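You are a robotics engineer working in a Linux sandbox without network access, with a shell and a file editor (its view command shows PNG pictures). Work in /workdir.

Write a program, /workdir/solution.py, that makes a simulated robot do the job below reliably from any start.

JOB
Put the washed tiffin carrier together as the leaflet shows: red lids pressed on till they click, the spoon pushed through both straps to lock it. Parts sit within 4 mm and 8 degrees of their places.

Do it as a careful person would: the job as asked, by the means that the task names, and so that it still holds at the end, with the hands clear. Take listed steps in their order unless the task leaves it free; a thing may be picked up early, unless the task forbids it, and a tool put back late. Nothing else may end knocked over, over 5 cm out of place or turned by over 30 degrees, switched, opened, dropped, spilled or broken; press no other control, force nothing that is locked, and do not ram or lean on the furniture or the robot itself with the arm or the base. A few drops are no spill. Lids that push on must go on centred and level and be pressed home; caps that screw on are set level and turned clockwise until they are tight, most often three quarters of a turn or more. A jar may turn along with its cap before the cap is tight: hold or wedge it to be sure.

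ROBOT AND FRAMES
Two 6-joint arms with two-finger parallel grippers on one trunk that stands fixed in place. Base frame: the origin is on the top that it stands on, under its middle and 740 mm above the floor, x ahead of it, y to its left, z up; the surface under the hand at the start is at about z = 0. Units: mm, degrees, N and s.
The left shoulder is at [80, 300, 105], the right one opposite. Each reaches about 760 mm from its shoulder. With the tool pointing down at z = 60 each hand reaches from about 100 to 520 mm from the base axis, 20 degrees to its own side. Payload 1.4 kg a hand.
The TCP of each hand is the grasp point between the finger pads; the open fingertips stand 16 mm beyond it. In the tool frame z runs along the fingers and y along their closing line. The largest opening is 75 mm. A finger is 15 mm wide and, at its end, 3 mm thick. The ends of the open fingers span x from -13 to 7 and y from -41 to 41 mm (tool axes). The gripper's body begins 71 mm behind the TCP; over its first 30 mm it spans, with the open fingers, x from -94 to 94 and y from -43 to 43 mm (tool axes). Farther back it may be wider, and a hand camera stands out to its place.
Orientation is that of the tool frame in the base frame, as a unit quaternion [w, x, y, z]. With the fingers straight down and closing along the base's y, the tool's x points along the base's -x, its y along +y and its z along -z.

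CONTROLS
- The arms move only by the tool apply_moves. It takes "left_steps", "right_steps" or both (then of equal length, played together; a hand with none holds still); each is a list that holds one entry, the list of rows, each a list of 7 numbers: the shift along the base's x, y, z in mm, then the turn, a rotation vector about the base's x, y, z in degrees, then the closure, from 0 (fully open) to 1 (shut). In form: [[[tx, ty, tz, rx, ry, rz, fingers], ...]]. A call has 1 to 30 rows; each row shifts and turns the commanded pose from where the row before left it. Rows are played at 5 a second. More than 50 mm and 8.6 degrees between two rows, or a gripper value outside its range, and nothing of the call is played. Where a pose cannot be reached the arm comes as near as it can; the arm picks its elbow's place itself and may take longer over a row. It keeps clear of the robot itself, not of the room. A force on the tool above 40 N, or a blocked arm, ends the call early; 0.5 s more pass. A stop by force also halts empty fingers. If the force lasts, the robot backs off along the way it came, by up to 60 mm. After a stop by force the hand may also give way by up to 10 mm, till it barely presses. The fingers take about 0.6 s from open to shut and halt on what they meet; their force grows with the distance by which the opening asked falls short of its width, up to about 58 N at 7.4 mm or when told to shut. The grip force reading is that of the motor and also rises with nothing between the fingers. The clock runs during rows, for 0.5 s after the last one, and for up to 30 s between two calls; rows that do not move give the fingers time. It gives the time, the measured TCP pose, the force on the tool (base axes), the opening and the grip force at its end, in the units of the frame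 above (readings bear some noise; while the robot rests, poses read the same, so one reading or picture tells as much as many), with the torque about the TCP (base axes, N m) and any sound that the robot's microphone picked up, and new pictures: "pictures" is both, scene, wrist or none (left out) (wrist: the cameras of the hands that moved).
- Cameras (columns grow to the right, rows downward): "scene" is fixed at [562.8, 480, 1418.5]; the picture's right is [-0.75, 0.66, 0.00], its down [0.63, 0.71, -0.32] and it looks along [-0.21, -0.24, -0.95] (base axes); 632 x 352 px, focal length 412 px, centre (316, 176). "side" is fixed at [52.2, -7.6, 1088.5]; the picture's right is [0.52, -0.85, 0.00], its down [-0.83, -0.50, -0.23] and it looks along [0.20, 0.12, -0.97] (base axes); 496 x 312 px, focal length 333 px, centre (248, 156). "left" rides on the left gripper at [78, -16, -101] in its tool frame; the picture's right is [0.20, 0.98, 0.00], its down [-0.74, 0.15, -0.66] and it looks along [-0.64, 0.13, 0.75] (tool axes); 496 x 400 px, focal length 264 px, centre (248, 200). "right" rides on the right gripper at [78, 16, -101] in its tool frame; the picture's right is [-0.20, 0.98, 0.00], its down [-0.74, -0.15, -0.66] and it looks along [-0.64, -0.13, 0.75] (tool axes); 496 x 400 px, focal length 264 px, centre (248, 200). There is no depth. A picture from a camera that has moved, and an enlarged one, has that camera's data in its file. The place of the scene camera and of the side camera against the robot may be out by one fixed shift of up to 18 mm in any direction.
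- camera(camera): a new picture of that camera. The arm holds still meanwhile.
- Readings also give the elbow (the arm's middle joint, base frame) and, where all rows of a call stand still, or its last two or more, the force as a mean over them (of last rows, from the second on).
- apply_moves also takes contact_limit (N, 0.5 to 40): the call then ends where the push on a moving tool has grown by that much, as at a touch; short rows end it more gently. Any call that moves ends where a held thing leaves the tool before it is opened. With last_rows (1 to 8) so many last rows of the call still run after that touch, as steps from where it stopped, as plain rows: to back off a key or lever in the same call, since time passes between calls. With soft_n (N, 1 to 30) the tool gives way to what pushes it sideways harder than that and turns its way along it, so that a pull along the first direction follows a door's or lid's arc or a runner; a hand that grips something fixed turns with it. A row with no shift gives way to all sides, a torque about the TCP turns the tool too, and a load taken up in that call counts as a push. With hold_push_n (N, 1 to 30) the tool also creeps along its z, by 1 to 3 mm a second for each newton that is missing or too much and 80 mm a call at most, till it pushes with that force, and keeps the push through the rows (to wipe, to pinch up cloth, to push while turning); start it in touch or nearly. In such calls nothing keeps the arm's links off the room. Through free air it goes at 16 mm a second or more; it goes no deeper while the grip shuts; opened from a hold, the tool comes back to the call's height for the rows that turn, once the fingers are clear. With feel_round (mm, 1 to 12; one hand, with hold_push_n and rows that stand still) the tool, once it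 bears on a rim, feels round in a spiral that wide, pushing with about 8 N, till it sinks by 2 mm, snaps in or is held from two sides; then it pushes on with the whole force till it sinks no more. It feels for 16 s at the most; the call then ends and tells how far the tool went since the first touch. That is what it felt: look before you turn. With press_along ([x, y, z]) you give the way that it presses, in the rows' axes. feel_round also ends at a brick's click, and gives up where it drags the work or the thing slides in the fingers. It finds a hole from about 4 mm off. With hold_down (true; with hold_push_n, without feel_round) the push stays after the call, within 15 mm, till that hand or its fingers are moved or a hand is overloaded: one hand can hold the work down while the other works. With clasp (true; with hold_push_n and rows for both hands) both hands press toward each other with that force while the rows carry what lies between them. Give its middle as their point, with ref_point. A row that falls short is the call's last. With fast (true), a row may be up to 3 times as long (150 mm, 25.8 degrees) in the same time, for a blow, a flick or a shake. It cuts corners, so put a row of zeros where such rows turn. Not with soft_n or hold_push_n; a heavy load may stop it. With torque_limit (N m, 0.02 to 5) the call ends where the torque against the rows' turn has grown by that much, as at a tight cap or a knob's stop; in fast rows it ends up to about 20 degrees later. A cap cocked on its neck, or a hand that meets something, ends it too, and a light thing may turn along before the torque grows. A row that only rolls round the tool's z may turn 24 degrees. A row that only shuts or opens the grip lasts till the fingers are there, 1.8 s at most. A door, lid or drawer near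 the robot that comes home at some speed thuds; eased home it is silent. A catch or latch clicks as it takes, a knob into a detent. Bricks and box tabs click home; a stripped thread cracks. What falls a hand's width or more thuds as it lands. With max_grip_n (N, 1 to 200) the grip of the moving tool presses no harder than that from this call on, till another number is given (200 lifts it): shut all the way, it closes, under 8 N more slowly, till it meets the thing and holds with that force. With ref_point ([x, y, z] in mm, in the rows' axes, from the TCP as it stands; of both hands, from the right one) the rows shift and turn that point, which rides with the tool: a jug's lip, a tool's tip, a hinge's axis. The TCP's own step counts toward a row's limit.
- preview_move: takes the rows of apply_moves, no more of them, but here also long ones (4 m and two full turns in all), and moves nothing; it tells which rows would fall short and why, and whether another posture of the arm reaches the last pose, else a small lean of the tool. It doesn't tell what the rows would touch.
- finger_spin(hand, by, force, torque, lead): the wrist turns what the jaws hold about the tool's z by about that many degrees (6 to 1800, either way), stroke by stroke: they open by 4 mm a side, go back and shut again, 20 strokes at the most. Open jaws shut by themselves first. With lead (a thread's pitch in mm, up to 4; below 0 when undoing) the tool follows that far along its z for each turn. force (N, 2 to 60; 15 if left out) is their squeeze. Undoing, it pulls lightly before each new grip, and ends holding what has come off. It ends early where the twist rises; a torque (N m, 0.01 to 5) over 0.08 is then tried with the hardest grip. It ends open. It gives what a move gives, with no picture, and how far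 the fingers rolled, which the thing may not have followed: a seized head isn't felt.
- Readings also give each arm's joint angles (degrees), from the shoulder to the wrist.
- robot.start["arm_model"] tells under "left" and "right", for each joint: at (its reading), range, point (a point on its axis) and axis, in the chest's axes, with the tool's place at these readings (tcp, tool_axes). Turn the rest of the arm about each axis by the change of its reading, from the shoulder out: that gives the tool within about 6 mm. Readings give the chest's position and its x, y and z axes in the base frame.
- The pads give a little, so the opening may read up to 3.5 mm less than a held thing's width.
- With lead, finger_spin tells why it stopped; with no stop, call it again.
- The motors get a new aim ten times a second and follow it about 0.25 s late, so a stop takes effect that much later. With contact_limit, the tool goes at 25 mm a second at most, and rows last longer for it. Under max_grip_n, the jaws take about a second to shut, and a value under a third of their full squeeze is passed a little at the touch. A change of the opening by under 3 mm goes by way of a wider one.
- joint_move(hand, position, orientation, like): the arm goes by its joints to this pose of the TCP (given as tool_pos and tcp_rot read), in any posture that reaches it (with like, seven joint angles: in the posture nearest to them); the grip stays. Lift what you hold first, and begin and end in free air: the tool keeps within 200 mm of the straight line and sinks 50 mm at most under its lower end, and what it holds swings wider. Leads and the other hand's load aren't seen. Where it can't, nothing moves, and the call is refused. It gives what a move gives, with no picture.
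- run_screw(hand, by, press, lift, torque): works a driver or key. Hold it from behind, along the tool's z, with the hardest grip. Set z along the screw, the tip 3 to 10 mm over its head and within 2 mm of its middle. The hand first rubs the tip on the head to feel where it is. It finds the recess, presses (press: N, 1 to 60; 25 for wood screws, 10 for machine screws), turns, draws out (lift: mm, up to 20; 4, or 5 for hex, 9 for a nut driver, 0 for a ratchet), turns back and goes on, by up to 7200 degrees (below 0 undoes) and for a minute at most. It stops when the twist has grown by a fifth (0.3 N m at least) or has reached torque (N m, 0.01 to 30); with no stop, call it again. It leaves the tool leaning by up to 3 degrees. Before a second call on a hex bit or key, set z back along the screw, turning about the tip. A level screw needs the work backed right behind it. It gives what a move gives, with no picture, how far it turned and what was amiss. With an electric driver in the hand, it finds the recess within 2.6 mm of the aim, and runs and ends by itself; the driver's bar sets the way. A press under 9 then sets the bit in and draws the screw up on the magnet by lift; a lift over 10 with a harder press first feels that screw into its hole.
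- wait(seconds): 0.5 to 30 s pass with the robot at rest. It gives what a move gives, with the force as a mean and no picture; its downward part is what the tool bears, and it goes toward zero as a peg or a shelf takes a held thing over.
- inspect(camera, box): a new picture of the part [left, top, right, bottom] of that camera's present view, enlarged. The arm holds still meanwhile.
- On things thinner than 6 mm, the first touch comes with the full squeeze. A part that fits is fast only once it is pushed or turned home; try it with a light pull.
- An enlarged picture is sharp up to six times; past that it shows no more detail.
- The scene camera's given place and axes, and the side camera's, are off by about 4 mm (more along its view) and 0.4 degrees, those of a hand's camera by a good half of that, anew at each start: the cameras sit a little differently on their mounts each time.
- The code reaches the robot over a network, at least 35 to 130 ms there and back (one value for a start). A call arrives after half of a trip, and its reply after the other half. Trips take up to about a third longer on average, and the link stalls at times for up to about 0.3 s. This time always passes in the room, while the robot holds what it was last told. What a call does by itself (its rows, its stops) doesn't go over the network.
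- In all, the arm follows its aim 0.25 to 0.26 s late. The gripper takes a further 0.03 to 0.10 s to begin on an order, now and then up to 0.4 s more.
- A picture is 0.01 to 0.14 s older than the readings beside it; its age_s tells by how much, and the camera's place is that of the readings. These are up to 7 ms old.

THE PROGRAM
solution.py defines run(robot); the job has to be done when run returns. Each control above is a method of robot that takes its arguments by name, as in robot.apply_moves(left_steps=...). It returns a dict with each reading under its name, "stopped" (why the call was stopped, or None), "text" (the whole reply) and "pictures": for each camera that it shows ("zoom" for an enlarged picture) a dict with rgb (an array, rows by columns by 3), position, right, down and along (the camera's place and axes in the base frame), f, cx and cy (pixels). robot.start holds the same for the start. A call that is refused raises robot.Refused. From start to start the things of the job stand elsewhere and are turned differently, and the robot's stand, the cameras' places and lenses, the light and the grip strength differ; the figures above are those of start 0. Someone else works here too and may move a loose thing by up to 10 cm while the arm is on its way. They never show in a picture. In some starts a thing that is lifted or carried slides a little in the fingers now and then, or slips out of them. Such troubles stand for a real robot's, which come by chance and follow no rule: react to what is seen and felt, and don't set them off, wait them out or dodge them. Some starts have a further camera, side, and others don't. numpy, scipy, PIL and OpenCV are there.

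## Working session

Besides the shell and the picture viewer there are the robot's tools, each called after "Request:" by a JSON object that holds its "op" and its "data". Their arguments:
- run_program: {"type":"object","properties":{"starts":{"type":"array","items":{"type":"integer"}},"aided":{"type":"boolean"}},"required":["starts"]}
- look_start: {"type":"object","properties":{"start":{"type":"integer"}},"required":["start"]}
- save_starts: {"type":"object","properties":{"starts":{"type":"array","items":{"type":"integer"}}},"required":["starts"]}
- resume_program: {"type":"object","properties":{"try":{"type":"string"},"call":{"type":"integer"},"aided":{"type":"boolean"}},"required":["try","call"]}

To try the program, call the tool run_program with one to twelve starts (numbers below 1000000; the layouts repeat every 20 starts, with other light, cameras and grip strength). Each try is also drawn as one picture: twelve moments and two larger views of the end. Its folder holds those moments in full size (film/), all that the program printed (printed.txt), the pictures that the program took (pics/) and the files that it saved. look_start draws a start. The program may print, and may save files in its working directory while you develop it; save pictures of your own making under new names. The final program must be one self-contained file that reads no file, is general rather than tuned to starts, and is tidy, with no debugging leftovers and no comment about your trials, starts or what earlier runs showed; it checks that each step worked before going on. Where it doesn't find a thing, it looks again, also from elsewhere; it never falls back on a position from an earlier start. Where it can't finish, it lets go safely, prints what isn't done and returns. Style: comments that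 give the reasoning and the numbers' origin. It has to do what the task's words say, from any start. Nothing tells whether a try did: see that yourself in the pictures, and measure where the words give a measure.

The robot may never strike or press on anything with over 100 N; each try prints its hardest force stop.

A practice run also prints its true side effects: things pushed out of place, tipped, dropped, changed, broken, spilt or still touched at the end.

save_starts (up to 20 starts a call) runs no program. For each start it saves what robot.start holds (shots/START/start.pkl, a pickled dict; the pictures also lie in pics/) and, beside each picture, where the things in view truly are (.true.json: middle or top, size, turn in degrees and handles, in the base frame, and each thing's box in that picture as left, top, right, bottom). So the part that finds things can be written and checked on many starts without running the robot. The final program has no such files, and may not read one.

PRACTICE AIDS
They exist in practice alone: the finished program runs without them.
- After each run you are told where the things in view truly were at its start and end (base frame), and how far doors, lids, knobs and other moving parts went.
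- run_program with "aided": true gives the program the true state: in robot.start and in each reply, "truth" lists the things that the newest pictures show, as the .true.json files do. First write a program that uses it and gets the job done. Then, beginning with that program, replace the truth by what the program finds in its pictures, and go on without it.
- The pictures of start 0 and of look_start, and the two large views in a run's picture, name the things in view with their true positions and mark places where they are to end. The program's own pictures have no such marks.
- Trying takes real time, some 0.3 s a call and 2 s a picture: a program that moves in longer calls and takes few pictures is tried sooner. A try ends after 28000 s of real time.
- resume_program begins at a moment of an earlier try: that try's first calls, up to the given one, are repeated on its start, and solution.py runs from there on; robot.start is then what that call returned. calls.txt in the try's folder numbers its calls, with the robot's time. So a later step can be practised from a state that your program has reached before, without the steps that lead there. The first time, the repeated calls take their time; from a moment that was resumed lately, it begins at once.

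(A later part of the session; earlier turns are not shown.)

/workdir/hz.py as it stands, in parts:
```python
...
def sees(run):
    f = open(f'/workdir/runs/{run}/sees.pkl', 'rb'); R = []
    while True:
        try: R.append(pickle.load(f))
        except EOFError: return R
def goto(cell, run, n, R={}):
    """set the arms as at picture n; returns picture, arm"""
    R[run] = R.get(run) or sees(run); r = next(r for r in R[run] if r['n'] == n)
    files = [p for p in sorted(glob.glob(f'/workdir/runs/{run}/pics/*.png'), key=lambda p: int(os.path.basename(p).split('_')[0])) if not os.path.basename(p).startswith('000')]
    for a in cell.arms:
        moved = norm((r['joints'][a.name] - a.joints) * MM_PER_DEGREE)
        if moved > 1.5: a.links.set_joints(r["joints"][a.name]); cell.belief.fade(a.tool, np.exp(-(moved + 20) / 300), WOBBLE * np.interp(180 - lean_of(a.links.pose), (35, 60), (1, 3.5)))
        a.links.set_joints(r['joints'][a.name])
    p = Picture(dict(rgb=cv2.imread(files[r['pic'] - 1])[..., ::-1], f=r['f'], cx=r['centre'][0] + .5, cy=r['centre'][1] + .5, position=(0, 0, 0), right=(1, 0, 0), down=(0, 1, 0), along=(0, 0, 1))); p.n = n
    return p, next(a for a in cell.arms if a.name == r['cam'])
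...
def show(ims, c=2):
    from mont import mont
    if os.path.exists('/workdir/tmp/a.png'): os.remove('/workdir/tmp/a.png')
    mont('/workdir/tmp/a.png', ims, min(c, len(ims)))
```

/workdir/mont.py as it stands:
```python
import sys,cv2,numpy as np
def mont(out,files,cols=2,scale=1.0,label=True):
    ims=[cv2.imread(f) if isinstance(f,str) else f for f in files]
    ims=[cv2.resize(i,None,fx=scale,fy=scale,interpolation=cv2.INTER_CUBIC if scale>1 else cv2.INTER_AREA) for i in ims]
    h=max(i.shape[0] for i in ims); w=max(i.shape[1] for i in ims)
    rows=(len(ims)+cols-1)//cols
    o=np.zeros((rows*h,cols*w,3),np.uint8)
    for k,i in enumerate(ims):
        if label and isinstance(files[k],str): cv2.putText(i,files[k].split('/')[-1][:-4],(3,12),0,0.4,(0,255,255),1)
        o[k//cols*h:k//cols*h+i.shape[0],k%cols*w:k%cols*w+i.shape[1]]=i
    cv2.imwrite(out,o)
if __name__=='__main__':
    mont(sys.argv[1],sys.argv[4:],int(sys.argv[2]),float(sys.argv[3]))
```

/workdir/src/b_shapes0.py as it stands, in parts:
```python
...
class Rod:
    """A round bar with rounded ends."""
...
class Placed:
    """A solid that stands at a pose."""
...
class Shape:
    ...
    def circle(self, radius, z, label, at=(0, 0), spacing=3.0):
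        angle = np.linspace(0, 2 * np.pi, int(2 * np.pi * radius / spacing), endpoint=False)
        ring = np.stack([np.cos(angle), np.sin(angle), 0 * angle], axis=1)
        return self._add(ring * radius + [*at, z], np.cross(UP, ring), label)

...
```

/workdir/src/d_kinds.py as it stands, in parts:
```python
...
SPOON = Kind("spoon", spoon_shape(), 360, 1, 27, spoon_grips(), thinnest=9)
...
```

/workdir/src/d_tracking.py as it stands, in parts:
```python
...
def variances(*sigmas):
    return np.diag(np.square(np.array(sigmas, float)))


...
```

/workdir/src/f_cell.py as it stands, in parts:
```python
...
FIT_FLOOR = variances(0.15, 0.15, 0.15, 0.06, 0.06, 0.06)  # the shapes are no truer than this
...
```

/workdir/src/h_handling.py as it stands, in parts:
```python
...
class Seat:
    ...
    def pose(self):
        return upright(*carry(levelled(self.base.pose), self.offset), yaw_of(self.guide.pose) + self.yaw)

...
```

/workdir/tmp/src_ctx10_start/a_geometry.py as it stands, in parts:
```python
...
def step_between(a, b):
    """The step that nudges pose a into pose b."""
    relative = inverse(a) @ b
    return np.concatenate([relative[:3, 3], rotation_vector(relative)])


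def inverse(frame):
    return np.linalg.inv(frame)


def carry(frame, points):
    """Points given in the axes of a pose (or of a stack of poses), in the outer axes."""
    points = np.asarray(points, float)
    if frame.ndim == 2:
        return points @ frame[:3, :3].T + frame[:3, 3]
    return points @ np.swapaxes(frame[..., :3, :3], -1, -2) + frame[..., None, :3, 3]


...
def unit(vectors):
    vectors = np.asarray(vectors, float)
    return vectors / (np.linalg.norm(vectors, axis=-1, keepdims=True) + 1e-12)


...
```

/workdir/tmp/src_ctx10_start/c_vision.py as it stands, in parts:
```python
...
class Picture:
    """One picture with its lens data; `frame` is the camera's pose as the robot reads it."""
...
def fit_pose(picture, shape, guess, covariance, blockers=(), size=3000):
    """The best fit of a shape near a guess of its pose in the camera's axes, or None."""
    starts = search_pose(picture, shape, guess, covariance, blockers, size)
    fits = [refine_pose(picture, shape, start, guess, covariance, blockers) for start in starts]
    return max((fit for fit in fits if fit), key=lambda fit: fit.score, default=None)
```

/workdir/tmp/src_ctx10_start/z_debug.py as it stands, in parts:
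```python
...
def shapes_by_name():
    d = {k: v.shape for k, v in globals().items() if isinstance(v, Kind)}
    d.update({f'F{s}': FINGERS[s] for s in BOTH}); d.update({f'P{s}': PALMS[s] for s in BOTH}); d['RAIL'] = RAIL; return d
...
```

View /workdir/tmp/a.png

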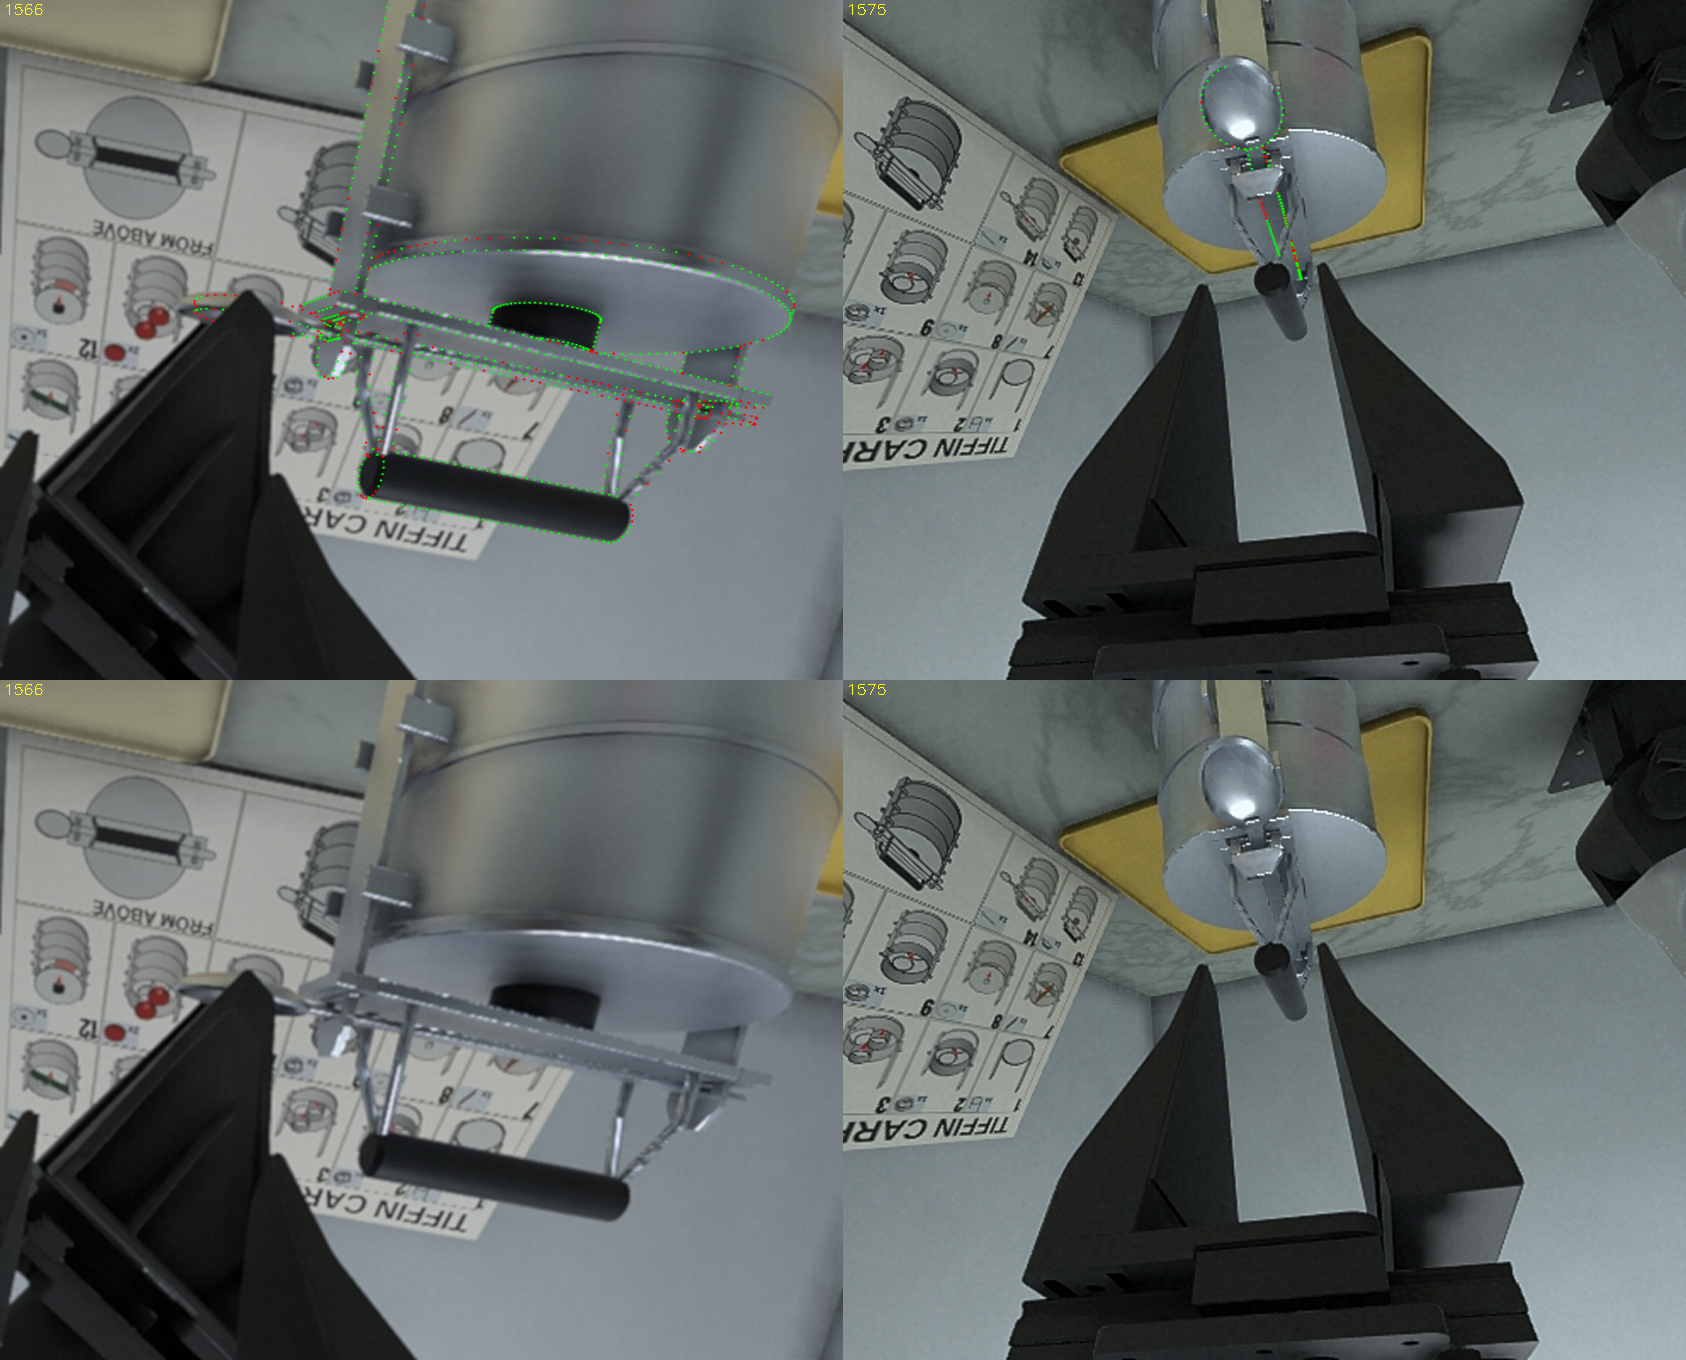

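```bash
cd /workdir; grep -A400 "PUT spoon" runs/027_start41/log.txt | grep -E "spoon|width|slid" | cut -c1-120 | head -50; cat src/c_vision.py | sed -n 1,175p
```

```text
[1428 1654s] PUT spoon cpu 137 MB 256
[1428 1654s] fetch spoon right lack 0.0 seat [ 5.36 10.74] [238.5  -92.    15.02] tilt 34.0 [87.53 -0.   10.68]
[1428 1654s] PICK right spoon
[1432 1660s]   see 1432 spoon: OK 0.89/1/217 [-1.1  0.6  0.7  0.  -0.1 -0.1] sd [2.6 1.5 5. ]
[1439 1666s]   see 1439 spoon: OK 0.77/1/212 0.78/0/211 [-0.5 -0.2 -0.5 -0.   0.  -0.1] sd [1.  0.7 0.9]
[1445 1673s]    width 24.8
[1445 1673s] PLACE right spoon
[1447 1674s]   see 1447 spoon: OK 0.76/0/182 0.76/0/182 [-0.7 -0.8  0.3  0.1  0.   0.6] sd [1.6 3.6 2.6]
[1454 1687s]   see 1454 spoon: OK 0.83/1/186 0.85/3/201 [-0.6  0.1 -0.5 -0.5 -0.2  0. ] sd [1.1 0.2 0.6]
[1455 1687s]   see 1455 spoon: OK 0.87/11/98 [-1.2  0.5 -1.2 -1.1 -0.  -0. ] sd [1.1 1.1 0.5]
[1462 1694s]   see 1462 spoon: OK 0.81/2/181 0.82/0/185 [-0.3 -0.1  0.3  0.1  0.2  0. ] sd [0.7 0.1 0.4]
[1463 1694s]   see 1463 spoon: OK 0.78/8/107 [-0.5  0.3 -0.9 -0.7 -0.1 -0. ] sd [0.9 0.8 0.4]
[1473 1704s]   see 1473 spoon: OK 0.84/1/183 0.84/0/184 [ 0.1  0.  -0.3  0.2 -0.2  0. ] sd [0.6 0.1 0.4]
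[1474 1704s]   see 1474 spoon: OK 0.83/5/103 [-0.6  0.3 -0.2  0.2 -0.3  0. ] sd [0.8 0.8 0.4]
[1477 1708s]   see 1477 spoon: OK 0.84/2/175 [ 0.1 -0.   0.5  0.1  0.3  0. ] sd [0.6 0.1 0.4]
[1478 1708s]   see 1478 spoon: OK 0.87/10/114 [-0.5  0.5  0.  -0.1 -0.6  0.1] sd [0.8 0.9 0.5]
[1480 1713s] TROUBLE the spoon sticks on its way in
[1485 1718s] PLACE right spoon
[1487 1719s]   see 1487 spoon: OK 0.85/2/186 0.87/2/182 [-0.1  0.2  0.1  0.   0.1  0. ] sd [0.5 0.1 0.2]
[1495 1737s]   see 1495 spoon: OK 0.84/1/186 0.85/0/184 [0.  0.  0.2 0.  0.2 0. ] sd [0.5 0.1 0.4]
[1496 1737s]   see 1496 spoon: OK 0.85/3/88 [-0.6  0.5 -0.4 -0.3  0.1  0. ] sd [0.8 1.  0.4]
[1502 1744s]   see 1502 spoon: OK 0.80/1/182 0.82/0/180 [-0.  -0.1 -0.   0.1  0.   0.1] sd [0.5 0.1 0.4]
[1503 1744s]   see 1503 spoon: OK 0.80/1/107 [-0.1  0.2 -0.3 -0.2  0.1  0. ] sd [0.7 0.8 0.4]
[1510 1752s]   see 1510 spoon: OK 0.77/4/181 0.82/1/171 [-0.2 -0.3  0.1  0.1  0.   0.1] sd [0.4 0.1 0.4]
[1511 1752s]   see 1511 spoon: OK 0.77/1/103 [ 0.   0.2 -0.4 -0.1 -0.1  0. ] sd [0.7 0.6 0.3]
[1514 1756s]   see 1514 spoon: OK 0.79/0/174 [ 0.  -0.   0.1  0.   0.  -0. ] sd [0.4 0.1 0.4]
[1515 1756s]   see 1515 spoon: OK 0.77/2/118 [-0.1  0.1 -0.5 -0.1 -0.1  0. ] sd [0.6 0.5 0.3]
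[1518 1761s]   see 1518 spoon: OK 0.77/0/171 [ 0. -0. -0.  0. -0. -0.] sd [0.4 0.1 0.4]
[1519 1761s]   see 1519 spoon: OK 0.78/1/130 [ 0.   0.1 -0.3 -0.1 -0.1  0. ] sd [0.6 0.5 0.3]
[1522 1766s]   see 1522 spoon: OK 0.74/1/160 [-0.   0.   0.1  0.   0.1 -0. ] sd [0.4 0.1 0.4]
[1523 1766s]   see 1523 spoon: OK 0.79/1/144 [ 0.1  0.1 -0.1 -0.1 -0.1  0. ] sd [0.6 0.4 0.3]
[1526 1770s]   see 1526 spoon: OK 0.61/1/144 [ 0.  -0.1 -0.1  0.  -0.1  0. ] sd [0.4 0.1 0.4]
[1527 1770s]   see 1527 spoon: OK 0.79/1/164 [ 0.1  0.1 -0.2 -0.  -0.2  0. ] sd [0.6 0.4 0.3]
[1530 1775s]   see 1530 spoon: OK 0.71/0/132 [-0.  -0.1  0.1  0.   0.  -0. ] sd [0.4 0.1 0.4]
[1531 1775s]   see 1531 spoon: OK 0.81/1/184 [ 0.   0.1 -0.3 -0.  -0.2  0. ] sd [0.5 0.3 0.3]
[1534 1779s]   see 1534 spoon: OK 0.63/1/127 [-0.  -0.1  0.   0.  -0.  -0. ] sd [0.3 0.1 0.4]
[1535 1779s]   see 1535 spoon: OK 0.72/0/188 [-0.2  0.   0.1  0.  -0.   0. ] sd [0.4 0.3 0.3]
[1538 1784s]   see 1538 spoon: OK 0.64/1/135 [-0.  -0.1  0.   0.  -0.   0. ] sd [0.3 0.1 0.4]
[1539 1784s]   see 1539 spoon: OK 0.71/1/200 [-0.1  0.   0.2  0.  -0.1  0. ] sd [0.4 0.3 0.3]
[1542 1788s]   see 1542 spoon: OK 0.68/1/135 [-0.1 -0.   0.3  0.   0.2  0. ] sd [0.3 0.1 0.4]
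[1543 1788s]   see 1543 spoon: OK 0.67/4/195 [-0.2 -0.  -0.5  0.1 -0.3  0. ] sd [0.4 0.3 0.3]
[1545 1791s]   see 1545 spoon: OK 0.60/1/134 [-0.  -0.1 -0.   0.  -0.   0. ] sd [0.3 0.1 0.4]
[1546 1791s]   see 1546 spoon: OK 0.63/2/194 [-0.2 -0.  -0.4  0.  -0.2 -0. ] sd [0.4 0.2 0.2]
[1557 1801s]   see 1557 spoon: OK 0.62/5/128 [-0.1  0.1  0.6  0.   0.4 -0. ] sd [0.3 0.1 0.4]
[1558 1801s]   see 1558 spoon: OK 0.66/9/195 [-0.2 -0.  -0.5  0.  -0.6  0.1] sd [0.6 0.5 0.4]
[1561 1806s]   see 1561 spoon: OK 0.60/2/122 [-0.  -0.   0.4  0.   0.2 -0. ] sd [0.3 0.  0.4]
[1562 1806s]   see 1562 spoon: OK 0.60/6/188 [-0.1 -0.  -0.8  0.1 -0.4  0. ] sd [0.5 0.4 0.3]
[1565 1810s]   see 1565 spoon: OK 0.68/0/115 [-0.  -0.   0.1  0.   0.1 -0. ] sd [0.3 0.  0.4]
[1566 1810s]   see 1566 spoon: OK 0.58/4/188 [-0.2  0.1 -0.3  0.  -0.4  0. ] sd [0.5 0.3 0.3]
[1575 1826s]   see 1575 spoon: OK 0.74/11/134 0.81/1/84 [ 2.7  0.7 -1.7 -0.   0.2 -0.3] sd [1.1 1.2 0.9]

# ======================================================================================
# Pictures, and fitting a part's edges to them
# ======================================================================================


class Picture:
    """One picture with its lens data; `frame` is the camera's pose as the robot reads it."""

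    BINS = 12  # edge directions told apart in the coarse search

    def __init__(self, data):
        self.rgb = np.ascontiguousarray(data["rgb"])
        self.height, self.width = self.rgb.shape[:2]
        self.f = float(data["f"])
        self.centre = np.array([data["cx"], data["cy"]]) - 0.5  # pixel middles are at n + 0.5
        axes = np.stack([data["right"], data["down"], data["along"]], axis=1)
        self.frame = pose(data["position"], Rotation.from_matrix(axes).as_matrix())

    def pixels(self, points):
        """Where points, given in the camera's axes, show."""
        return self.centre + self.f * points[..., :2] / np.maximum(points[..., 2:], 1.0)

    def inside(self, pixels, border=3):
        return ((pixels >= border) & (pixels < np.array([self.width, self.height]) - border)).all(-1)

    @staticmethod
    def sample(image, pixels):
        flat = pixels.reshape(-1, pixels.shape[-2], 2).astype(np.float32)
        values = cv2.remap(image, flat, None, cv2.INTER_LINEAR, borderMode=cv2.BORDER_REPLICATE)
        return values.reshape(pixels.shape[:-1] + image.shape[2:])

    def slopes(self):
        """Colour slopes along columns and rows, in units of the picture's own grain."""
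        # The root evens out the contrast of edges in dark and in bright places.
        smooth = cv2.GaussianBlur(np.sqrt(self.rgb.astype(np.float32) + 8), (0, 0), 0.8)
        dx = cv2.Scharr(smooth, -1, 1, 0) / 32
        dy = cv2.Scharr(smooth, -1, 0, 1) / 32
        grain = np.percentile(norm(dx[::3, ::3]) + norm(dy[::3, ::3]), 35) / 2
        scale = np.float32(1 / np.clip(grain, 0.035, 0.08))
        return dx * scale, dy * scale

    def gaps(self):
        """For each edge direction, a map of the distance to the nearest such edge, in quarter pixels."""
        dx, dy = self.slopes
        xx, yy, xy = (np.einsum("ijk,ijk->ij", a, b) for a, b in ((dx, dx), (dy, dy), (dx, dy)))
        angle = 0.5 * np.arctan2(2 * xy, xx - yy)
        strength = 20 * np.sqrt(np.hypot(xx - yy, 2 * xy))
        edges = cv2.Canny((strength * np.cos(angle)).astype(np.int16), (strength * np.sin(angle)).astype(np.int16),
                          45, 90, L2gradient=True) > 0
        maps = []
        for k in range(self.BINS):
            free = np.ones(edges.shape, np.uint8)
            free[edges] = np.abs(wrapped(np.degrees(angle[edges]) - 180 * k / self.BINS, 180)) > 16
            maps.append(cv2.convertScaleAbs(np.minimum(cv2.distanceTransform(free, cv2.DIST_L2, 3), 64), alpha=4))
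        return np.stack(maps)

    def only(self, colour):
        """The same picture, but blind to edges that don't border on this colour (None: any)."""
        if colour is None:
            return self
        hue, spread, saturation = colour
        hsv = cv2.cvtColor(cv2.blur(self.rgb, (2, 2)), cv2.COLOR_RGB2HSV_FULL).astype(np.float32)
        right = (np.abs(wrapped(hsv[..., 0] * 360 / 256 - hue)) < spread) & (hsv[..., 1] > 255 * saturation) & (hsv[..., 2] > 25)
        near = cv2.dilate(cv2.erode(right.astype(np.uint8), np.ones((2, 2))), np.ones((9, 9)))
        result = copy.copy(self)
        result.slopes = [slope * near[..., None] for slope in self.slopes]
        vars(result).pop("gaps", None)
        return result


def nearness(reach):
    """For each value of a map of gaps: 1 on an edge, fading over `reach` pixels."""
    return 1 / (1 + (np.arange(256, dtype=np.float32) / 4 / reach) ** 2)


def direction_bins(normals):
    return np.round(np.arctan2(normals[:, 1], normals[:, 0]) * Picture.BINS / np.pi).astype(int) % Picture.BINS


def balanced(values, labels):
    """A mean over edge points in which a small feature (a knob, a prong) counts nearly as much as a long edge."""
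    _, feature, counts = np.unique(labels, return_inverse=True, return_counts=True)
    return float(np.average(values, weights=np.minimum(counts, 20)[feature] / counts[feature]))


class Outline:
    """The edge points of a shape that a camera can see, as they fall in a picture."""

    def __init__(self, picture, shape, in_camera, blockers=()):
        eye = inverse(in_camera)[:3, 3]
        points, tangents, labels = shape.edges_seen_from(eye)
        seen = carry(in_camera, points)
        keep = picture.inside(picture.pixels(seen)) & (seen[:, 2] > 20)
        for solid, solid_in_camera in blockers:
            back = inverse(solid_in_camera)
            keep[keep] = ~solid.hides(carry(back, seen[keep]), back[:3, 3])
        points, seen, self.labels = points[keep], seen[keep], labels[keep]
        self.count = len(points)
        self.pixels = picture.pixels(seen)
        # How a point's pixel moves when the point moves along the shape's own axes.
        lens = np.zeros((self.count, 2, 3))
        lens[:, 0, 0] = lens[:, 1, 1] = 1
        lens[:, :, 2] = -seen[:, :2] / seen[:, 2:]
        lens = (lens * (picture.f / seen[:, 2])[:, None, None]) @ in_camera[:3, :3]
        along = unit(np.einsum("nij,nj->ni", lens, tangents[keep]))
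        self.normals = np.stack([-along[:, 1], along[:, 0]], axis=1)
        swing = np.radians(np.cross(np.eye(3)[None], points[:, None]))
        self.motion = np.concatenate([lens, lens @ np.swapaxes(swing, 1, 2)], axis=2)
        self.across = np.einsum("ni,nij->nj", self.normals, self.motion)
        self.points = points

    def lie(self, picture, reach):
        """How well the outline lies near clear edges, from 0 to 1."""
        return balanced(self.edges_nearby(picture, reach)[1].max(axis=1), self.labels) if self.count else 0.0

    def edges_nearby(self, picture, reach):
        """Across each point: the offsets (pixels) of the picture's edges and how clear they are."""
        offsets = np.arange(-reach, reach + 0.25, 0.5)
        spots = self.pixels[:, None] + offsets[None, :, None] * self.normals[:, None]
        nx, ny = self.normals[:, None, :1], self.normals[:, None, 1:]
        along = np.stack([-self.normals[:, 1], self.normals[:, 0]], axis=1)[:, None]
        dx, dy = (sum(picture.sample(slope, spots + k * along) for k in (-1.5, 0, 1.5)) / 3
                  for slope in picture.slopes)
        across, sideways = norm(dx * nx + dy * ny), norm(dy * nx - dx * ny)
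        before, here, after = across[:, :-2], across[:, 1:-1], across[:, 2:]
        peak = (here > before) & (here >= after) & (here > 2 * sideways[:, 1:-1]) & (here > 1.6)
        vertex = 0.25 * (before - after) / np.minimum(before - 2 * here + after, -1e-6)
        return offsets[1:-1] + np.clip(vertex, -0.5, 0.5), peak * here ** 2 / (here ** 2 + 16)


class Fit:
    """A shape's pose in a camera's axes, how sure it is, and how much of the outline backs it."""

    def __init__(self, in_camera, information, matched, labels):
        self.in_camera, self.information = in_camera, information
        self.matched, self.labels = matched, labels
        self.count = len(matched)
        self.support, self.likeness = float(matched.mean()), balanced(matched, labels)


def search_pose(picture, shape, guess, covariance, blockers, size):
    """The few poses within the uncertainty of a guess whose outlines lie best on the edges.

    A swarm of poses is drawn from the uncertainty and scored on blurred edge maps; the best
    breed the next, narrower swarm, which is scored on sharper maps.
    """
    outline = Outline(picture, shape, guess, blockers)
    if outline.count < 12:
        return []
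    chosen = np.linspace(0, outline.count - 1, min(outline.count, 140)).astype(int)
    points, bins = outline.points[chosen].astype(np.float32), direction_bins(outline.normals[chosen])
    values, vectors = np.linalg.eigh(covariance)
    root = vectors * np.sqrt(np.maximum(values, 1e-12))
    effect = outline.across[chosen] @ root  # pixels across the edges for each sigma
    gains, ways = np.linalg.eigh(effect.T @ effect / len(chosen))
    gains = np.sqrt(np.maximum(gains, 1e-9))
    rng = np.random.default_rng(0)

    def scores(swarm, reach):
        steps = swarm @ root.T
        frames = np.zeros((len(swarm), 4, 4), np.float32)
        frames[:, :3, :3], frames[:, :3, 3], frames[:, 3, 3] = rotation(steps[:, 3:]), steps[:, :3], 1
        pixels = np.rint(picture.pixels(carry(guess @ frames, points))).astype(int)
        gaps = picture.gaps[bins, np.clip(pixels[..., 1], 0, picture.height - 1), np.clip(pixels[..., 0], 0, picture.width - 1)]
        return nearness(reach)[gaps].mean(axis=1) - 0.004 * (swarm ** 2).sum(axis=1)

    def best_apart(swarm, score, spacing, count):
        spots, picked = swarm @ ways * gains, []
        score = score.copy()
        while len(picked) < count and np.isfinite(score).any():
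            picked.append(int(np.argmax(score)))
            score[norm(spots - spots[picked[-1]]) < spacing] = -np.inf
```

```bash
cd /workdir; cat vs.py | head -30; cat > tmp/sp.py <<'E'
import sys
from hz import *
run=sys.argv[1]; R=sees(run); ims=[]
files = [p for p in sorted(glob.glob(f'/workdir/runs/{run}/pics/*.png'), key=lambda p: int(os.path.basename(p).split('_')[0])) if not os.path.basename(p).startswith('000')]
for n in map(int, sys.argv[2:]):
    r=[r for r in R if r['n']==n and r['kind']=='spoon'][0]; im=cv2.imread(files[r['pic']-1])
    for x in (80.5,-95):
        c=carry(r['found'],(x,0,0)); px=r['centre']+r['f']*c[:2]/c[2]; k=r['f']/c[2]; h=28*k; s=130/h
        M=np.array([[s,0,130-s*px[0]],[0,s,130-s*px[1]]]); t=cv2.warpAffine(im,M,(260,260),flags=cv2.INTER_CUBIC)
        for q,m in zip(r['pixels'],r['matched']): cv2.circle(t,tuple(((M@(*q,1))*16).round().astype(int).tolist()),14,(0,255,0) if m else (0,0,255),-1,cv2.LINE_AA,4)
        cv2.putText(t,str(n),(2,12),0,.4,(0,255,255)); ims.append(t)
show(ims,6)
E
python3 tmp/sp.py 027_start41 1432 1439 1447 1454 1455 1474 1511 1543 1566
```

```text
# vs.py run n1 n2 ... : draw the logged fits (green matched, red unmatched; blue = guess when no fit) -> tmp/a.png
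import sys,glob,pickle,cv2,numpy as np,os
from mont import mont
d=glob.glob(f'/workdir/runs/{sys.argv[1]}*')[0]; f=open(d+'/sees.pkl','rb'); R=[]
while True:
    try: R.append(pickle.load(f))
    except EOFError: break
files=[p for p in sorted(glob.glob(d+'/pics/*.png'),key=lambda p:int(os.path.basename(p).split('_')[0])) if not os.path.basename(p).startswith('000')]
s=float(os.environ.get('S',1.5)); ims=[]
for n in map(int,sys.argv[2:]):
    rs=[r for r in R if r['n']==n]
    if not rs: continue
    im=cv2.resize(cv2.imread(files[rs[0]['pic']-1]),None,fx=s,fy=s,interpolation=cv2.INTER_CUBIC)
    for r in rs if not os.environ.get('RAW') else ():
        if r['pixels'] is not None:
            for p,m in zip(r['pixels'],r['matched']): cv2.circle(im,tuple((((p+.5)*s-.5)*16).round().astype(int).tolist()),9,(0,255,0) if m>.5 else (0,0,255),-1,cv2.LINE_AA,4)
        if not r['ok']:
            for p in r['guessed']: cv2.circle(im,tuple((((p+.5)*s-.5)*16).round().astype(int).tolist()),9,(255,128,0),-1,cv2.LINE_AA,4)
    cv2.putText(im,str(n),(3,14),0,.5,(0,255,255)); ims.append(im)
if os.path.exists('/workdir/tmp/a.png'): os.remove('/workdir/tmp/a.png')
mont('/workdir/tmp/a.png',ims,min(int(os.environ.get('C',2)),len(ims)))
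```

View /workdir/tmp/a.png

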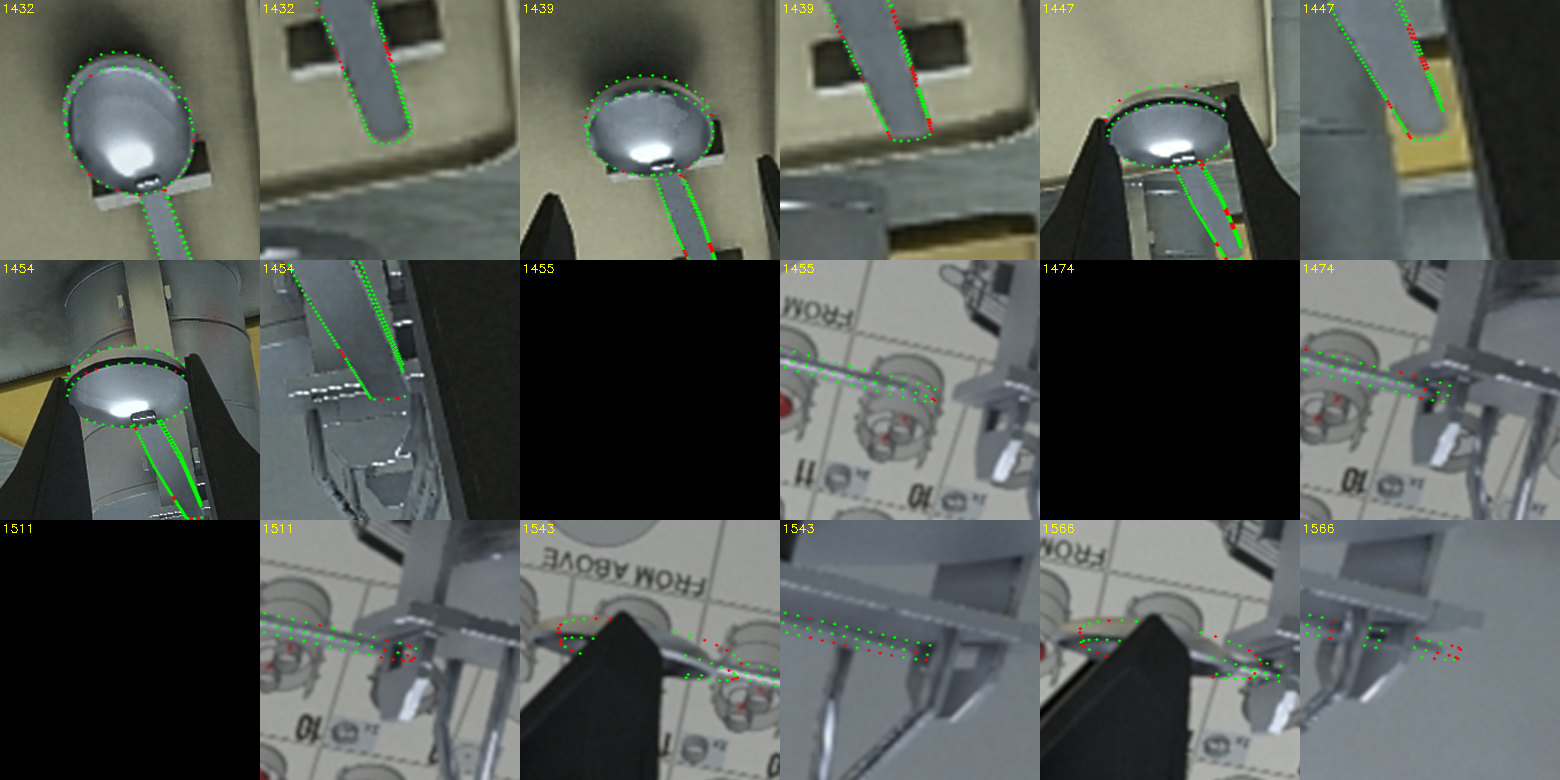

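```bash
cd /workdir; sed -n 175,231p src/c_vision.py; cat > tmp/sp2.py <<'E'
import sys
from hz import *
for run in sys.argv[1:]:
    R=sees(run); S=[r for r in R if r['kind']=='spoon']
    files = [p for p in sorted(glob.glob(f'/workdir/runs/{run}/pics/*.png'), key=lambda p: int(os.path.basename(p).split('_')[0])) if not os.path.basename(p).startswith('000')]
    sh=shapes_by_name(); print(run)
    for r in S[-9:]:
        p = Picture(dict(rgb=cv2.imread(files[r['pic'] - 1])[..., ::-1], f=r['f'], cx=r['centre'][0] + .5, cy=r['centre'][1] + .5, position=(0, 0, 0), right=(1, 0, 0), down=(0, 1, 0), along=(0, 0, 1)))
        bl=[(Rod(*d[1:]) if d[0]=='rod' else Placed(sh[d[0]],d[1]),T) for d,T in r['blockers'] if d[0]]
        out=[]
        for sd in (0,2,4):
            f=fit_pose(p,SPOON.shape,r['guess'],r['doubt']+FIT_FLOOR+variances(sd,0,0,0,0,0),bl)
            out.append(f and (f"{f.support:.2f} {f.likeness:.2f}", step_between(r['guess'],f.in_camera)[:3].round(1)))
        print('  ',r['n'],r['cam'],unit(inverse(r['guess'])[:3,3]).round(2),*out)
E
python3 tmp/sp2.py 027_start41 027_start44 027_start56 027_start54 025_start25
```

```text
            score[norm(spots - spots[picked[-1]]) < spacing] = -np.inf
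        return swarm[picked]

    reaches = [r for r in (10, 5, 2.5) if r < gains.max() / 1.5] + [1.2]
    swarm = rng.normal(size=(size, 6)) * 1.3
    swarm[0] = 0
    for reach in reaches:
        for share in (1.0, 0.5):
            parents = best_apart(swarm, scores(swarm, reach), share * reach, size // 180)
            spread = np.minimum(0.6 * share * reach / gains, 0.7)
            swarm = np.repeat(parents, 50, axis=0)
            swarm += (rng.normal(size=swarm.shape) * spread) @ ways.T * (np.arange(len(swarm)) % 50 > 0)[:, None]
    return [nudged(guess, root @ best) for best in best_apart(swarm, scores(swarm, 1.2), 1.5, 1 + size // 1000)]


def refine_pose(picture, shape, start, guess, covariance, blockers=()):
    """Least squares on the distances between outline and edges; far or faint edges count less.

    Blur makes dark things look smaller and bright ones larger. So a seventh unknown lets the
    outline swell by a fraction of a pixel, lest that be taken for a change of distance.
    """
    prior = np.pad(np.linalg.inv(covariance), (0, 1))
    prior[6, 6] = 1 / 0.35 ** 2
    current, fit = start, None
    for sigma in (2.0, 1.2, 0.8):
        outline = Outline(picture, shape, current, blockers)
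        if outline.count < 12:
            return None
        spokes = outline.pixels - outline.pixels.mean(axis=0)
        across = np.column_stack([outline.across, (outline.normals * spokes).sum(axis=1) / norm(spokes).mean()])
        offsets, clarity = outline.edges_nearby(picture, 3 * sigma + 1)
        away, step = np.append(step_between(guess, current), 0), np.zeros(7)
        for _ in range(4):
            misfit = offsets - (across @ step)[:, None]
            likely = clarity * np.exp(-0.5 * (misfit / sigma) ** 2)
            likely /= likely.sum(axis=1, keepdims=True) + 0.12
            # Neighbouring points share their errors: some 30 of them are independent, each to 0.5 pixel.
            weight = min(1.0, 30 / outline.count) / 0.5 ** 2
            information = weight * (across.T * likely.sum(axis=1)) @ across
            pull = weight * across.T @ (likely * offsets).sum(axis=1)
            step = np.linalg.solve(information + prior, pull - prior @ away)
        current = nudged(current, step[:6])
        misfit = offsets - (across @ step)[:, None]
        matched = np.minimum((clarity * np.exp(-0.5 * (misfit / 1.0) ** 2)).max(axis=1) / 0.6, 1)
        swell = information[:6, 6]
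        information = information[:6, :6] - np.outer(swell, swell) / (information[6, 6] + prior[6, 6])
        fit = Fit(current, information, matched, outline.labels)
    fit.surprise = float(step_between(guess, current) @ prior[:6, :6] @ step_between(guess, current))
    fit.score = fit.support - 0.004 * fit.surprise
    return fit


def fit_pose(picture, shape, guess, covariance, blockers=(), size=3000):
    """The best fit of a shape near a guess of its pose in the camera's axes, or None."""
    starts = search_pose(picture, shape, guess, covariance, blockers, size)
    fits = [refine_pose(picture, shape, start, guess, covariance, blockers) for start in starts]
    return max((fit for fit in fits if fit), key=lambda fit: fit.score, default=None)
027_start41
   1545 right [ 0.97 -0.08  0.22] ('0.60 0.67', array([-0. , -0.1, -0. ])) ('0.57 0.64', array([-0.3, -0.1, -0. ])) ('0.58 0.65', array([-0.5, -0.1, -0. ]))
   1546 left [ 0.47 -0.87  0.17] ('0.63 0.53', array([-0.2, -0. , -0.4])) ('0.69 0.63', array([ 4.3,  0. , -0.3])) ('0.70 0.66', array([ 6.8,  0. , -0.2]))
   1557 right [ 0.97 -0.08  0.22] ('0.62 0.67', array([-0.1,  0.1,  0.6])) ('0.62 0.67', array([-0.1,  0.2,  0.7])) ('0.64 0.69', array([0. , 0.2, 0.7]))
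   1558 left [ 0.49 -0.86  0.17] ('0.66 0.55', array([-0.2, -0. , -0.5])) ('0.69 0.63', array([ 3.5,  0. , -0.5])) ('0.69 0.63', array([ 3.7,  0.1, -0.5]))
   1561 right [ 0.97 -0.08  0.22] ('0.60 0.63', array([-0. , -0. ,  0.4])) ('0.56 0.60', array([-0.1, -0. ,  0.3])) ('0.60 0.63', array([-0.1,  0. ,  0.4]))
   1562 left [ 0.52 -0.84  0.17] ('0.60 0.52', array([-0.1, -0. , -0.8])) ('0.66 0.60', array([ 4. , -0. , -0.7])) ('0.65 0.58', array([ 3.4,  0. , -0.7]))
   1565 right [ 0.97 -0.08  0.22] ('0.68 0.69', array([-0. , -0. ,  0.1])) ('0.71 0.72', array([-0.1, -0. ,  0.1])) ('0.70 0.72', array([-0.1, -0. ,  0.1]))
   1566 left [ 0.55 -0.82  0.16] ('0.58 0.52', array([-0.2,  0.1, -0.3])) ('0.65 0.63', array([ 4. ,  0.1, -0.2])) ('0.64 0.60', array([ 4.1,  0.1, -0.2]))
   1575 right [ 0.89 -0.08  0.45] ('0.74 0.76', array([ 2.7,  0.7, -1.7])) ('0.70 0.73', array([ 3.9,  0.7, -1. ])) ('0.72 0.74', array([ 4.5,  0.8, -0.7]))
027_start44
   1358 left [0.93 0.05 0.35] ('0.50 0.57', array([-0.1,  0. , -0.1])) ('0.54 0.62', array([-1. , -0.1, -0.2])) ('0.53 0.60', array([-0.9, -0. , -0.2]))
   1359 right [-0.31  0.93  0.19] ('0.77 0.73', array([ 0.2, -0. ,  0. ])) ('0.79 0.73', array([ 0.7, -0.1,  0.1])) ('0.81 0.71', array([ 0.4, -0. ,  0.1]))
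   1366 left [0.93 0.05 0.35] ('0.62 0.63', array([-0.1,  0.1,  0.2])) ('0.65 0.68', array([-1.3, -0. , -0.1])) ('0.64 0.67', array([-1.4, -0. , -0.1]))
   1367 right [-0.28  0.94  0.19] ('0.77 0.70', array([ 0.5, -0.1, -0. ])) ('0.80 0.72', array([ 0.9, -0.1,  0.1])) ('0.78 0.70', array([ 1.1, -0.1,  0.1]))
   1370 left [0.94 0.05 0.35] ('0.67 0.65', array([-0.1, -0. ,  0.2])) ('0.67 0.65', array([-1. , -0.1,  0.1])) ('0.67 0.64', array([ 0.2, -0. ,  0.2]))
   1371 right [-0.24  0.95  0.18] ('0.79 0.72', array([-0.2, -0. , -0.5])) ('0.79 0.72', array([ 0.4, -0.1, -0.5])) ('0.77 0.71', array([ 0.4, -0.1, -0.5]))
   1374 left [0.94 0.05 0.35] ('0.65 0.67', array([-0., -0.,  0.])) ('0.65 0.67', array([-0.2, -0. , -0. ])) ('0.64 0.65', array([-0.6, -0. , -0.1]))
   1375 right [-0.21  0.96  0.17] ('0.76 0.63', array([ 0.2, -0. , -0.3])) ('0.78 0.69', array([-3.3,  0. , -0.3])) ('0.80 0.71', array([-3.5, -0. , -0.3]))
   1382 left [0.83 0.07 0.56] ('0.74 0.75', array([ 1.3,  0.9, -1.1])) ('0.74 0.76', array([ 1.8,  0.9, -0.8])) ('0.75 0.76', array([ 2. ,  0.9, -0.7]))
027_start56
   1258 left [0.94 0.08 0.34] ('0.61 0.65', array([-0. , -0.1,  0.2])) ('0.61 0.66', array([ 0.1, -0.1,  0.3])) ('0.61 0.65', array([ 0.1, -0.1,  0.2]))
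   1259 right [-0.33  0.92  0.21] ('0.74 0.68', array([ 0.4,  0.1, -0.2])) ('0.76 0.73', array([ 2.1,  0. , -0.3])) ('0.75 0.73', array([ 2.2,  0. , -0.3]))
   1268 left [0.94 0.07 0.34] ('0.63 0.66', array([-0., -0.,  0.])) ('0.65 0.68', array([-0.1, -0.1,  0. ])) ('0.63 0.66', array([-0.1, -0.1,  0. ]))
   1269 right [-0.31  0.93  0.2 ] ('0.76 0.75', array([0.6, 0.1, 0.2])) ('0.77 0.76', array([ 1.4, -0. ,  0.2])) ('0.77 0.74', array([ 1.5, -0. ,  0.2]))
   1272 left [0.94 0.07 0.34] ('0.66 0.68', array([-0. , -0.1,  0.1])) ('0.67 0.69', array([ 0.2, -0.1,  0.1])) ('0.67 0.68', array([ 0.2, -0.1,  0.2]))
   1273 right [-0.27  0.94  0.19] ('0.76 0.72', array([ 0.3,  0.1, -0.2])) ('0.75 0.73', array([ 0.6,  0. , -0.2])) ('0.74 0.69', array([ 1. ,  0. , -0.3]))
   1276 left [0.94 0.07 0.33] ('0.62 0.64', array([-0. ,  0. , -0.2])) ('0.63 0.64', array([ 0.1,  0. , -0.1])) ('0.64 0.65', array([ 0.1,  0. , -0.1]))
   1277 right [-0.24  0.95  0.19] ('0.75 0.67', array([ 0.5,  0. , -0.2])) ('0.75 0.69', array([ 1.1,  0. , -0.2])) ('0.75 0.66', array([ 1. , -0. , -0.2]))
   1284 left [0.87 0.1  0.49] ('0.70 0.74', array([ 0.8,  1.4, -0.8])) ('0.70 0.74', array([ 1.4,  1.4, -0.5])) ('0.70 0.75', array([ 1.5,  1.4, -0.5]))
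027_start54
   1426 right [ 0.95 -0.07  0.29] ('0.52 0.55', array([-0.2, -0.2,  0.2])) ('0.54 0.58', array([-1.1, -0.1,  0. ])) ('0.52 0.55', array([-2.7, -0.1, -0.2]))
   1427 left [ 0.41 -0.89  0.19] ('0.79 0.78', array([ 0.6,  0.1, -0.2])) ('0.76 0.74', array([ 1.1,  0.1, -0.2])) ('0.77 0.74', array([ 1.1,  0.1, -0.2]))
   1430 right [ 0.96 -0.07  0.29] ('0.57 0.60', array([-0.2, -0.2,  0.2])) ('0.58 0.61', array([-4.1, -0.2, -0.2])) ('0.57 0.59', array([-4.4, -0.2, -0.2]))
   1431 left [ 0.44 -0.88  0.18] ('0.73 0.70', array([ 0.4,  0. , -0. ])) ('0.76 0.73', array([ 1.1,  0.1, -0.1])) ('0.75 0.72', array([ 1.2,  0.1, -0.1]))
   1434 right [ 0.96 -0.07  0.29] ('0.46 0.49', array([-0. ,  0.1,  0.1])) ('0.46 0.51', array([ 0.1,  0.1, -0.1])) ('0.47 0.48', array([-1.8,  0.1, -0.1]))
   1435 left [ 0.46 -0.87  0.18] ('0.77 0.71', array([ 0.3,  0.1, -0.3])) ('0.74 0.69', array([ 0.8,  0. , -0.3])) ('0.75 0.70', array([ 0.9,  0. , -0.3]))
   1442 right [ 0.89 -0.07  0.44] ('0.59 0.62', array([ 0. , -0.8, -0.3])) ('0.59 0.63', array([ 0.1, -0.8, -0.2])) ('0.57 0.61', array([ 0.1, -0.8, -0.2]))
   1447 right [ 0.97 -0.04  0.25] ('0.70 0.70', array([-2.5,  1.6, -1.5])) ('0.71 0.71', array([-2.8,  1.3, -1.9])) ('0.71 0.73', array([-3.4,  1.3, -2. ]))
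   1453 right [ 0.99 -0.06  0.08] ('0.40 0.45', array([ 0.8, -0.8, -1.1])) ('0.43 0.47', array([-4.7, -1.2,  1.3])) ('0.37 0.43', array([-12.7,  -0.8,  -1.2]))
025_start25
   1314 right [ 0.98 -0.04  0.22] ('0.67 0.69', array([-1. , -3.5,  1.4])) ('0.64 0.68', array([-0.6, -3.6,  1.5])) ('0.65 0.69', array([-0.5, -3.6,  1.5]))
   1315 left [-0.37 -0.91  0.17] ('0.81 0.78', array([ 0.3, -0.1, -0.2])) ('0.82 0.79', array([ 2.2,  0. , -0.2])) ('0.82 0.80', array([ 2.7,  0.1, -0.3]))
   1327 right [ 0.98 -0.05  0.22] ('0.50 0.59', array([ 0.6,  0. , -0.4])) ('0.52 0.62', array([ 2.2,  0.1, -0.2])) ('0.53 0.62', array([ 2.6,  0.1, -0.1]))
   1328 left [-0.33 -0.93  0.19] ('0.74 0.69', array([-0.1, -0.2, -0.2])) ('0.78 0.75', array([ 2.1, -0. , -0.2])) ('0.78 0.75', array([ 2.4,  0. , -0.2]))
   1331 right [ 0.98 -0.05  0.22] ('0.56 0.62', array([ 0.5,  0.3, -0.5])) ('0.57 0.61', array([ 2.7,  0.4, -0.1])) ('0.57 0.61', array([ 2.9,  0.4, -0.1]))
   1332 left [-0.27 -0.94  0.19] ('0.75 0.69', array([ 0.3, -0.1, -0.3])) ('0.78 0.77', array([ 2.5,  0. , -0.3])) ('0.77 0.75', array([ 2.7,  0.1, -0.3]))
   1335 right [ 0.98 -0.05  0.22] ('0.53 0.61', array([ 0.4, -0.2, -0.3])) ('0.53 0.61', array([ 2.2, -0.2, -0.1])) ('0.53 0.61', array([ 2.4, -0.2, -0.1]))
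   1336 left [-0.22 -0.96  0.19] ('0.76 0.74', array([-0.1, -0. , -0.4])) ('0.79 0.78', array([ 2.8, -0. , -0.3])) ('0.78 0.76', array([ 3. ,  0. , -0.3]))
   1343 right [ 0.89 -0.06  0.46] ('0.78 0.79', array([ 0.9, -0.3, -1.4])) ('0.78 0.79', array([ 1.3, -0.3, -1.2])) ('0.78 0.79', array([ 1.4, -0.3, -1.1]))
```

```bash
cd /workdir; cat > tmp/sp3.py <<'E'
import sys
from hz import *
for run in sys.argv[1:]:
    R=sees(run); S=[r for r in R if r['kind']=='spoon']; hold=S[0]['cam']; S=[r for r in S if r['cam']!=hold][-10:]
    files = [p for p in sorted(glob.glob(f'/workdir/runs/{run}/pics/*.png'), key=lambda p: int(os.path.basename(p).split('_')[0])) if not os.path.basename(p).startswith('000')]
    sh=shapes_by_name(); print(run,[r['n'] for r in S])
    for sd in (1,1.4,2):
      dx=0; out=[]
      for k,r in enumerate(S):
        p = Picture(dict(rgb=cv2.imread(files[r['pic'] - 1])[..., ::-1], f=r['f'], cx=r['centre'][0] + .5, cy=r['centre'][1] + .5, position=(0, 0, 0), right=(1, 0, 0), down=(0, 1, 0), along=(0, 0, 1)))
        bl=[(Rod(*d[1:]) if d[0]=='rod' else Placed(sh[d[0]],d[1]),T) for d,T in r['blockers'] if d[0]]
        g=r['guess']@pose((dx,0,0))
        f=fit_pose(p,SPOON.shape,g,r['doubt']+FIT_FLOOR+variances(sd*(k<8),0,0,0,0,0),bl)
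        dx+=step_between(g,f.in_camera)[0]-step_between(r['guess'],r['found'])[0]; out.append(dx)
      print('  ',sd,np.array(out).round(1))
E
python3 tmp/sp3.py 027_start41 027_start44 027_start56 027_start54 025_start25
```

```text
027_start41 [1523, 1527, 1531, 1535, 1539, 1543, 1546, 1558, 1562, 1566]
   1 [0.3 0.4 0.3 1.7 2.2 3.6 4.  5.5 5.7 6.1]
   1.4 [0.6 1.1 0.5 4.3 6.  8.  8.1 6.6 6.6 6.9]
   2 [1.3 1.6 4.1 5.  6.4 8.1 8.2 6.5 6.4 6.7]
027_start44 [1336, 1340, 1344, 1348, 1352, 1356, 1359, 1367, 1371, 1375]
   1 [1.5 3.  2.8 3.  2.4 0.8 0.7 0.5 0.6 0.6]
   1.4 [2.4 3.2 2.9 2.9 2.2 0.7 0.8 0.6 0.7 0.6]
   2 [2.6 3.4 2.9 3.1 2.5 0.6 0.8 0.5 0.6 0.5]
027_start56 [1239, 1243, 1247, 1251, 1255, 1258, 1268, 1272, 1276, 1284]
   1 [ 0.3  0.2  0.2  0.2  0.   0.1 -0.   0.1  0.1  0.1]
   1.4 [ 0.3  0.2  0.2  0.2 -0.   0.1 -0.   0.2  0.1  0.1]
   2 [ 0.4  0.1  0.2  0.2 -0.   0.1 -0.1  0.2  0.1  0.1]
027_start54 [1393, 1397, 1401, 1405, 1409, 1413, 1416, 1427, 1431, 1435]
   1 [0.5 1.2 0.6 0.7 0.4 0.4 0.4 0.4 0.3 0.2]
   1.4 [2.2 2.8 0.8 0.9 0.5 0.6 0.9 0.4 0.3 0.2]
   2 [2.5 2.8 2.9 1.  0.4 0.6 0.4 0.5 0.4 0.3]
025_start25 [1283, 1287, 1291, 1295, 1298, 1311, 1315, 1328, 1332, 1336]
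   1 [ 0.5  1.7  3.9  4.6 -2.9 -9.  -9.  -6.9 -6.8 -7.1]
   1.4 [ 0.6  0.2 -0.5 -0.  -3.5 -9.5 -7.2 -6.  -5.8 -6.5]
   2 [ 2.8  5.3  9.6 12.1  5.4 -0.2  2.8  2.8  2.9  2.7]
```

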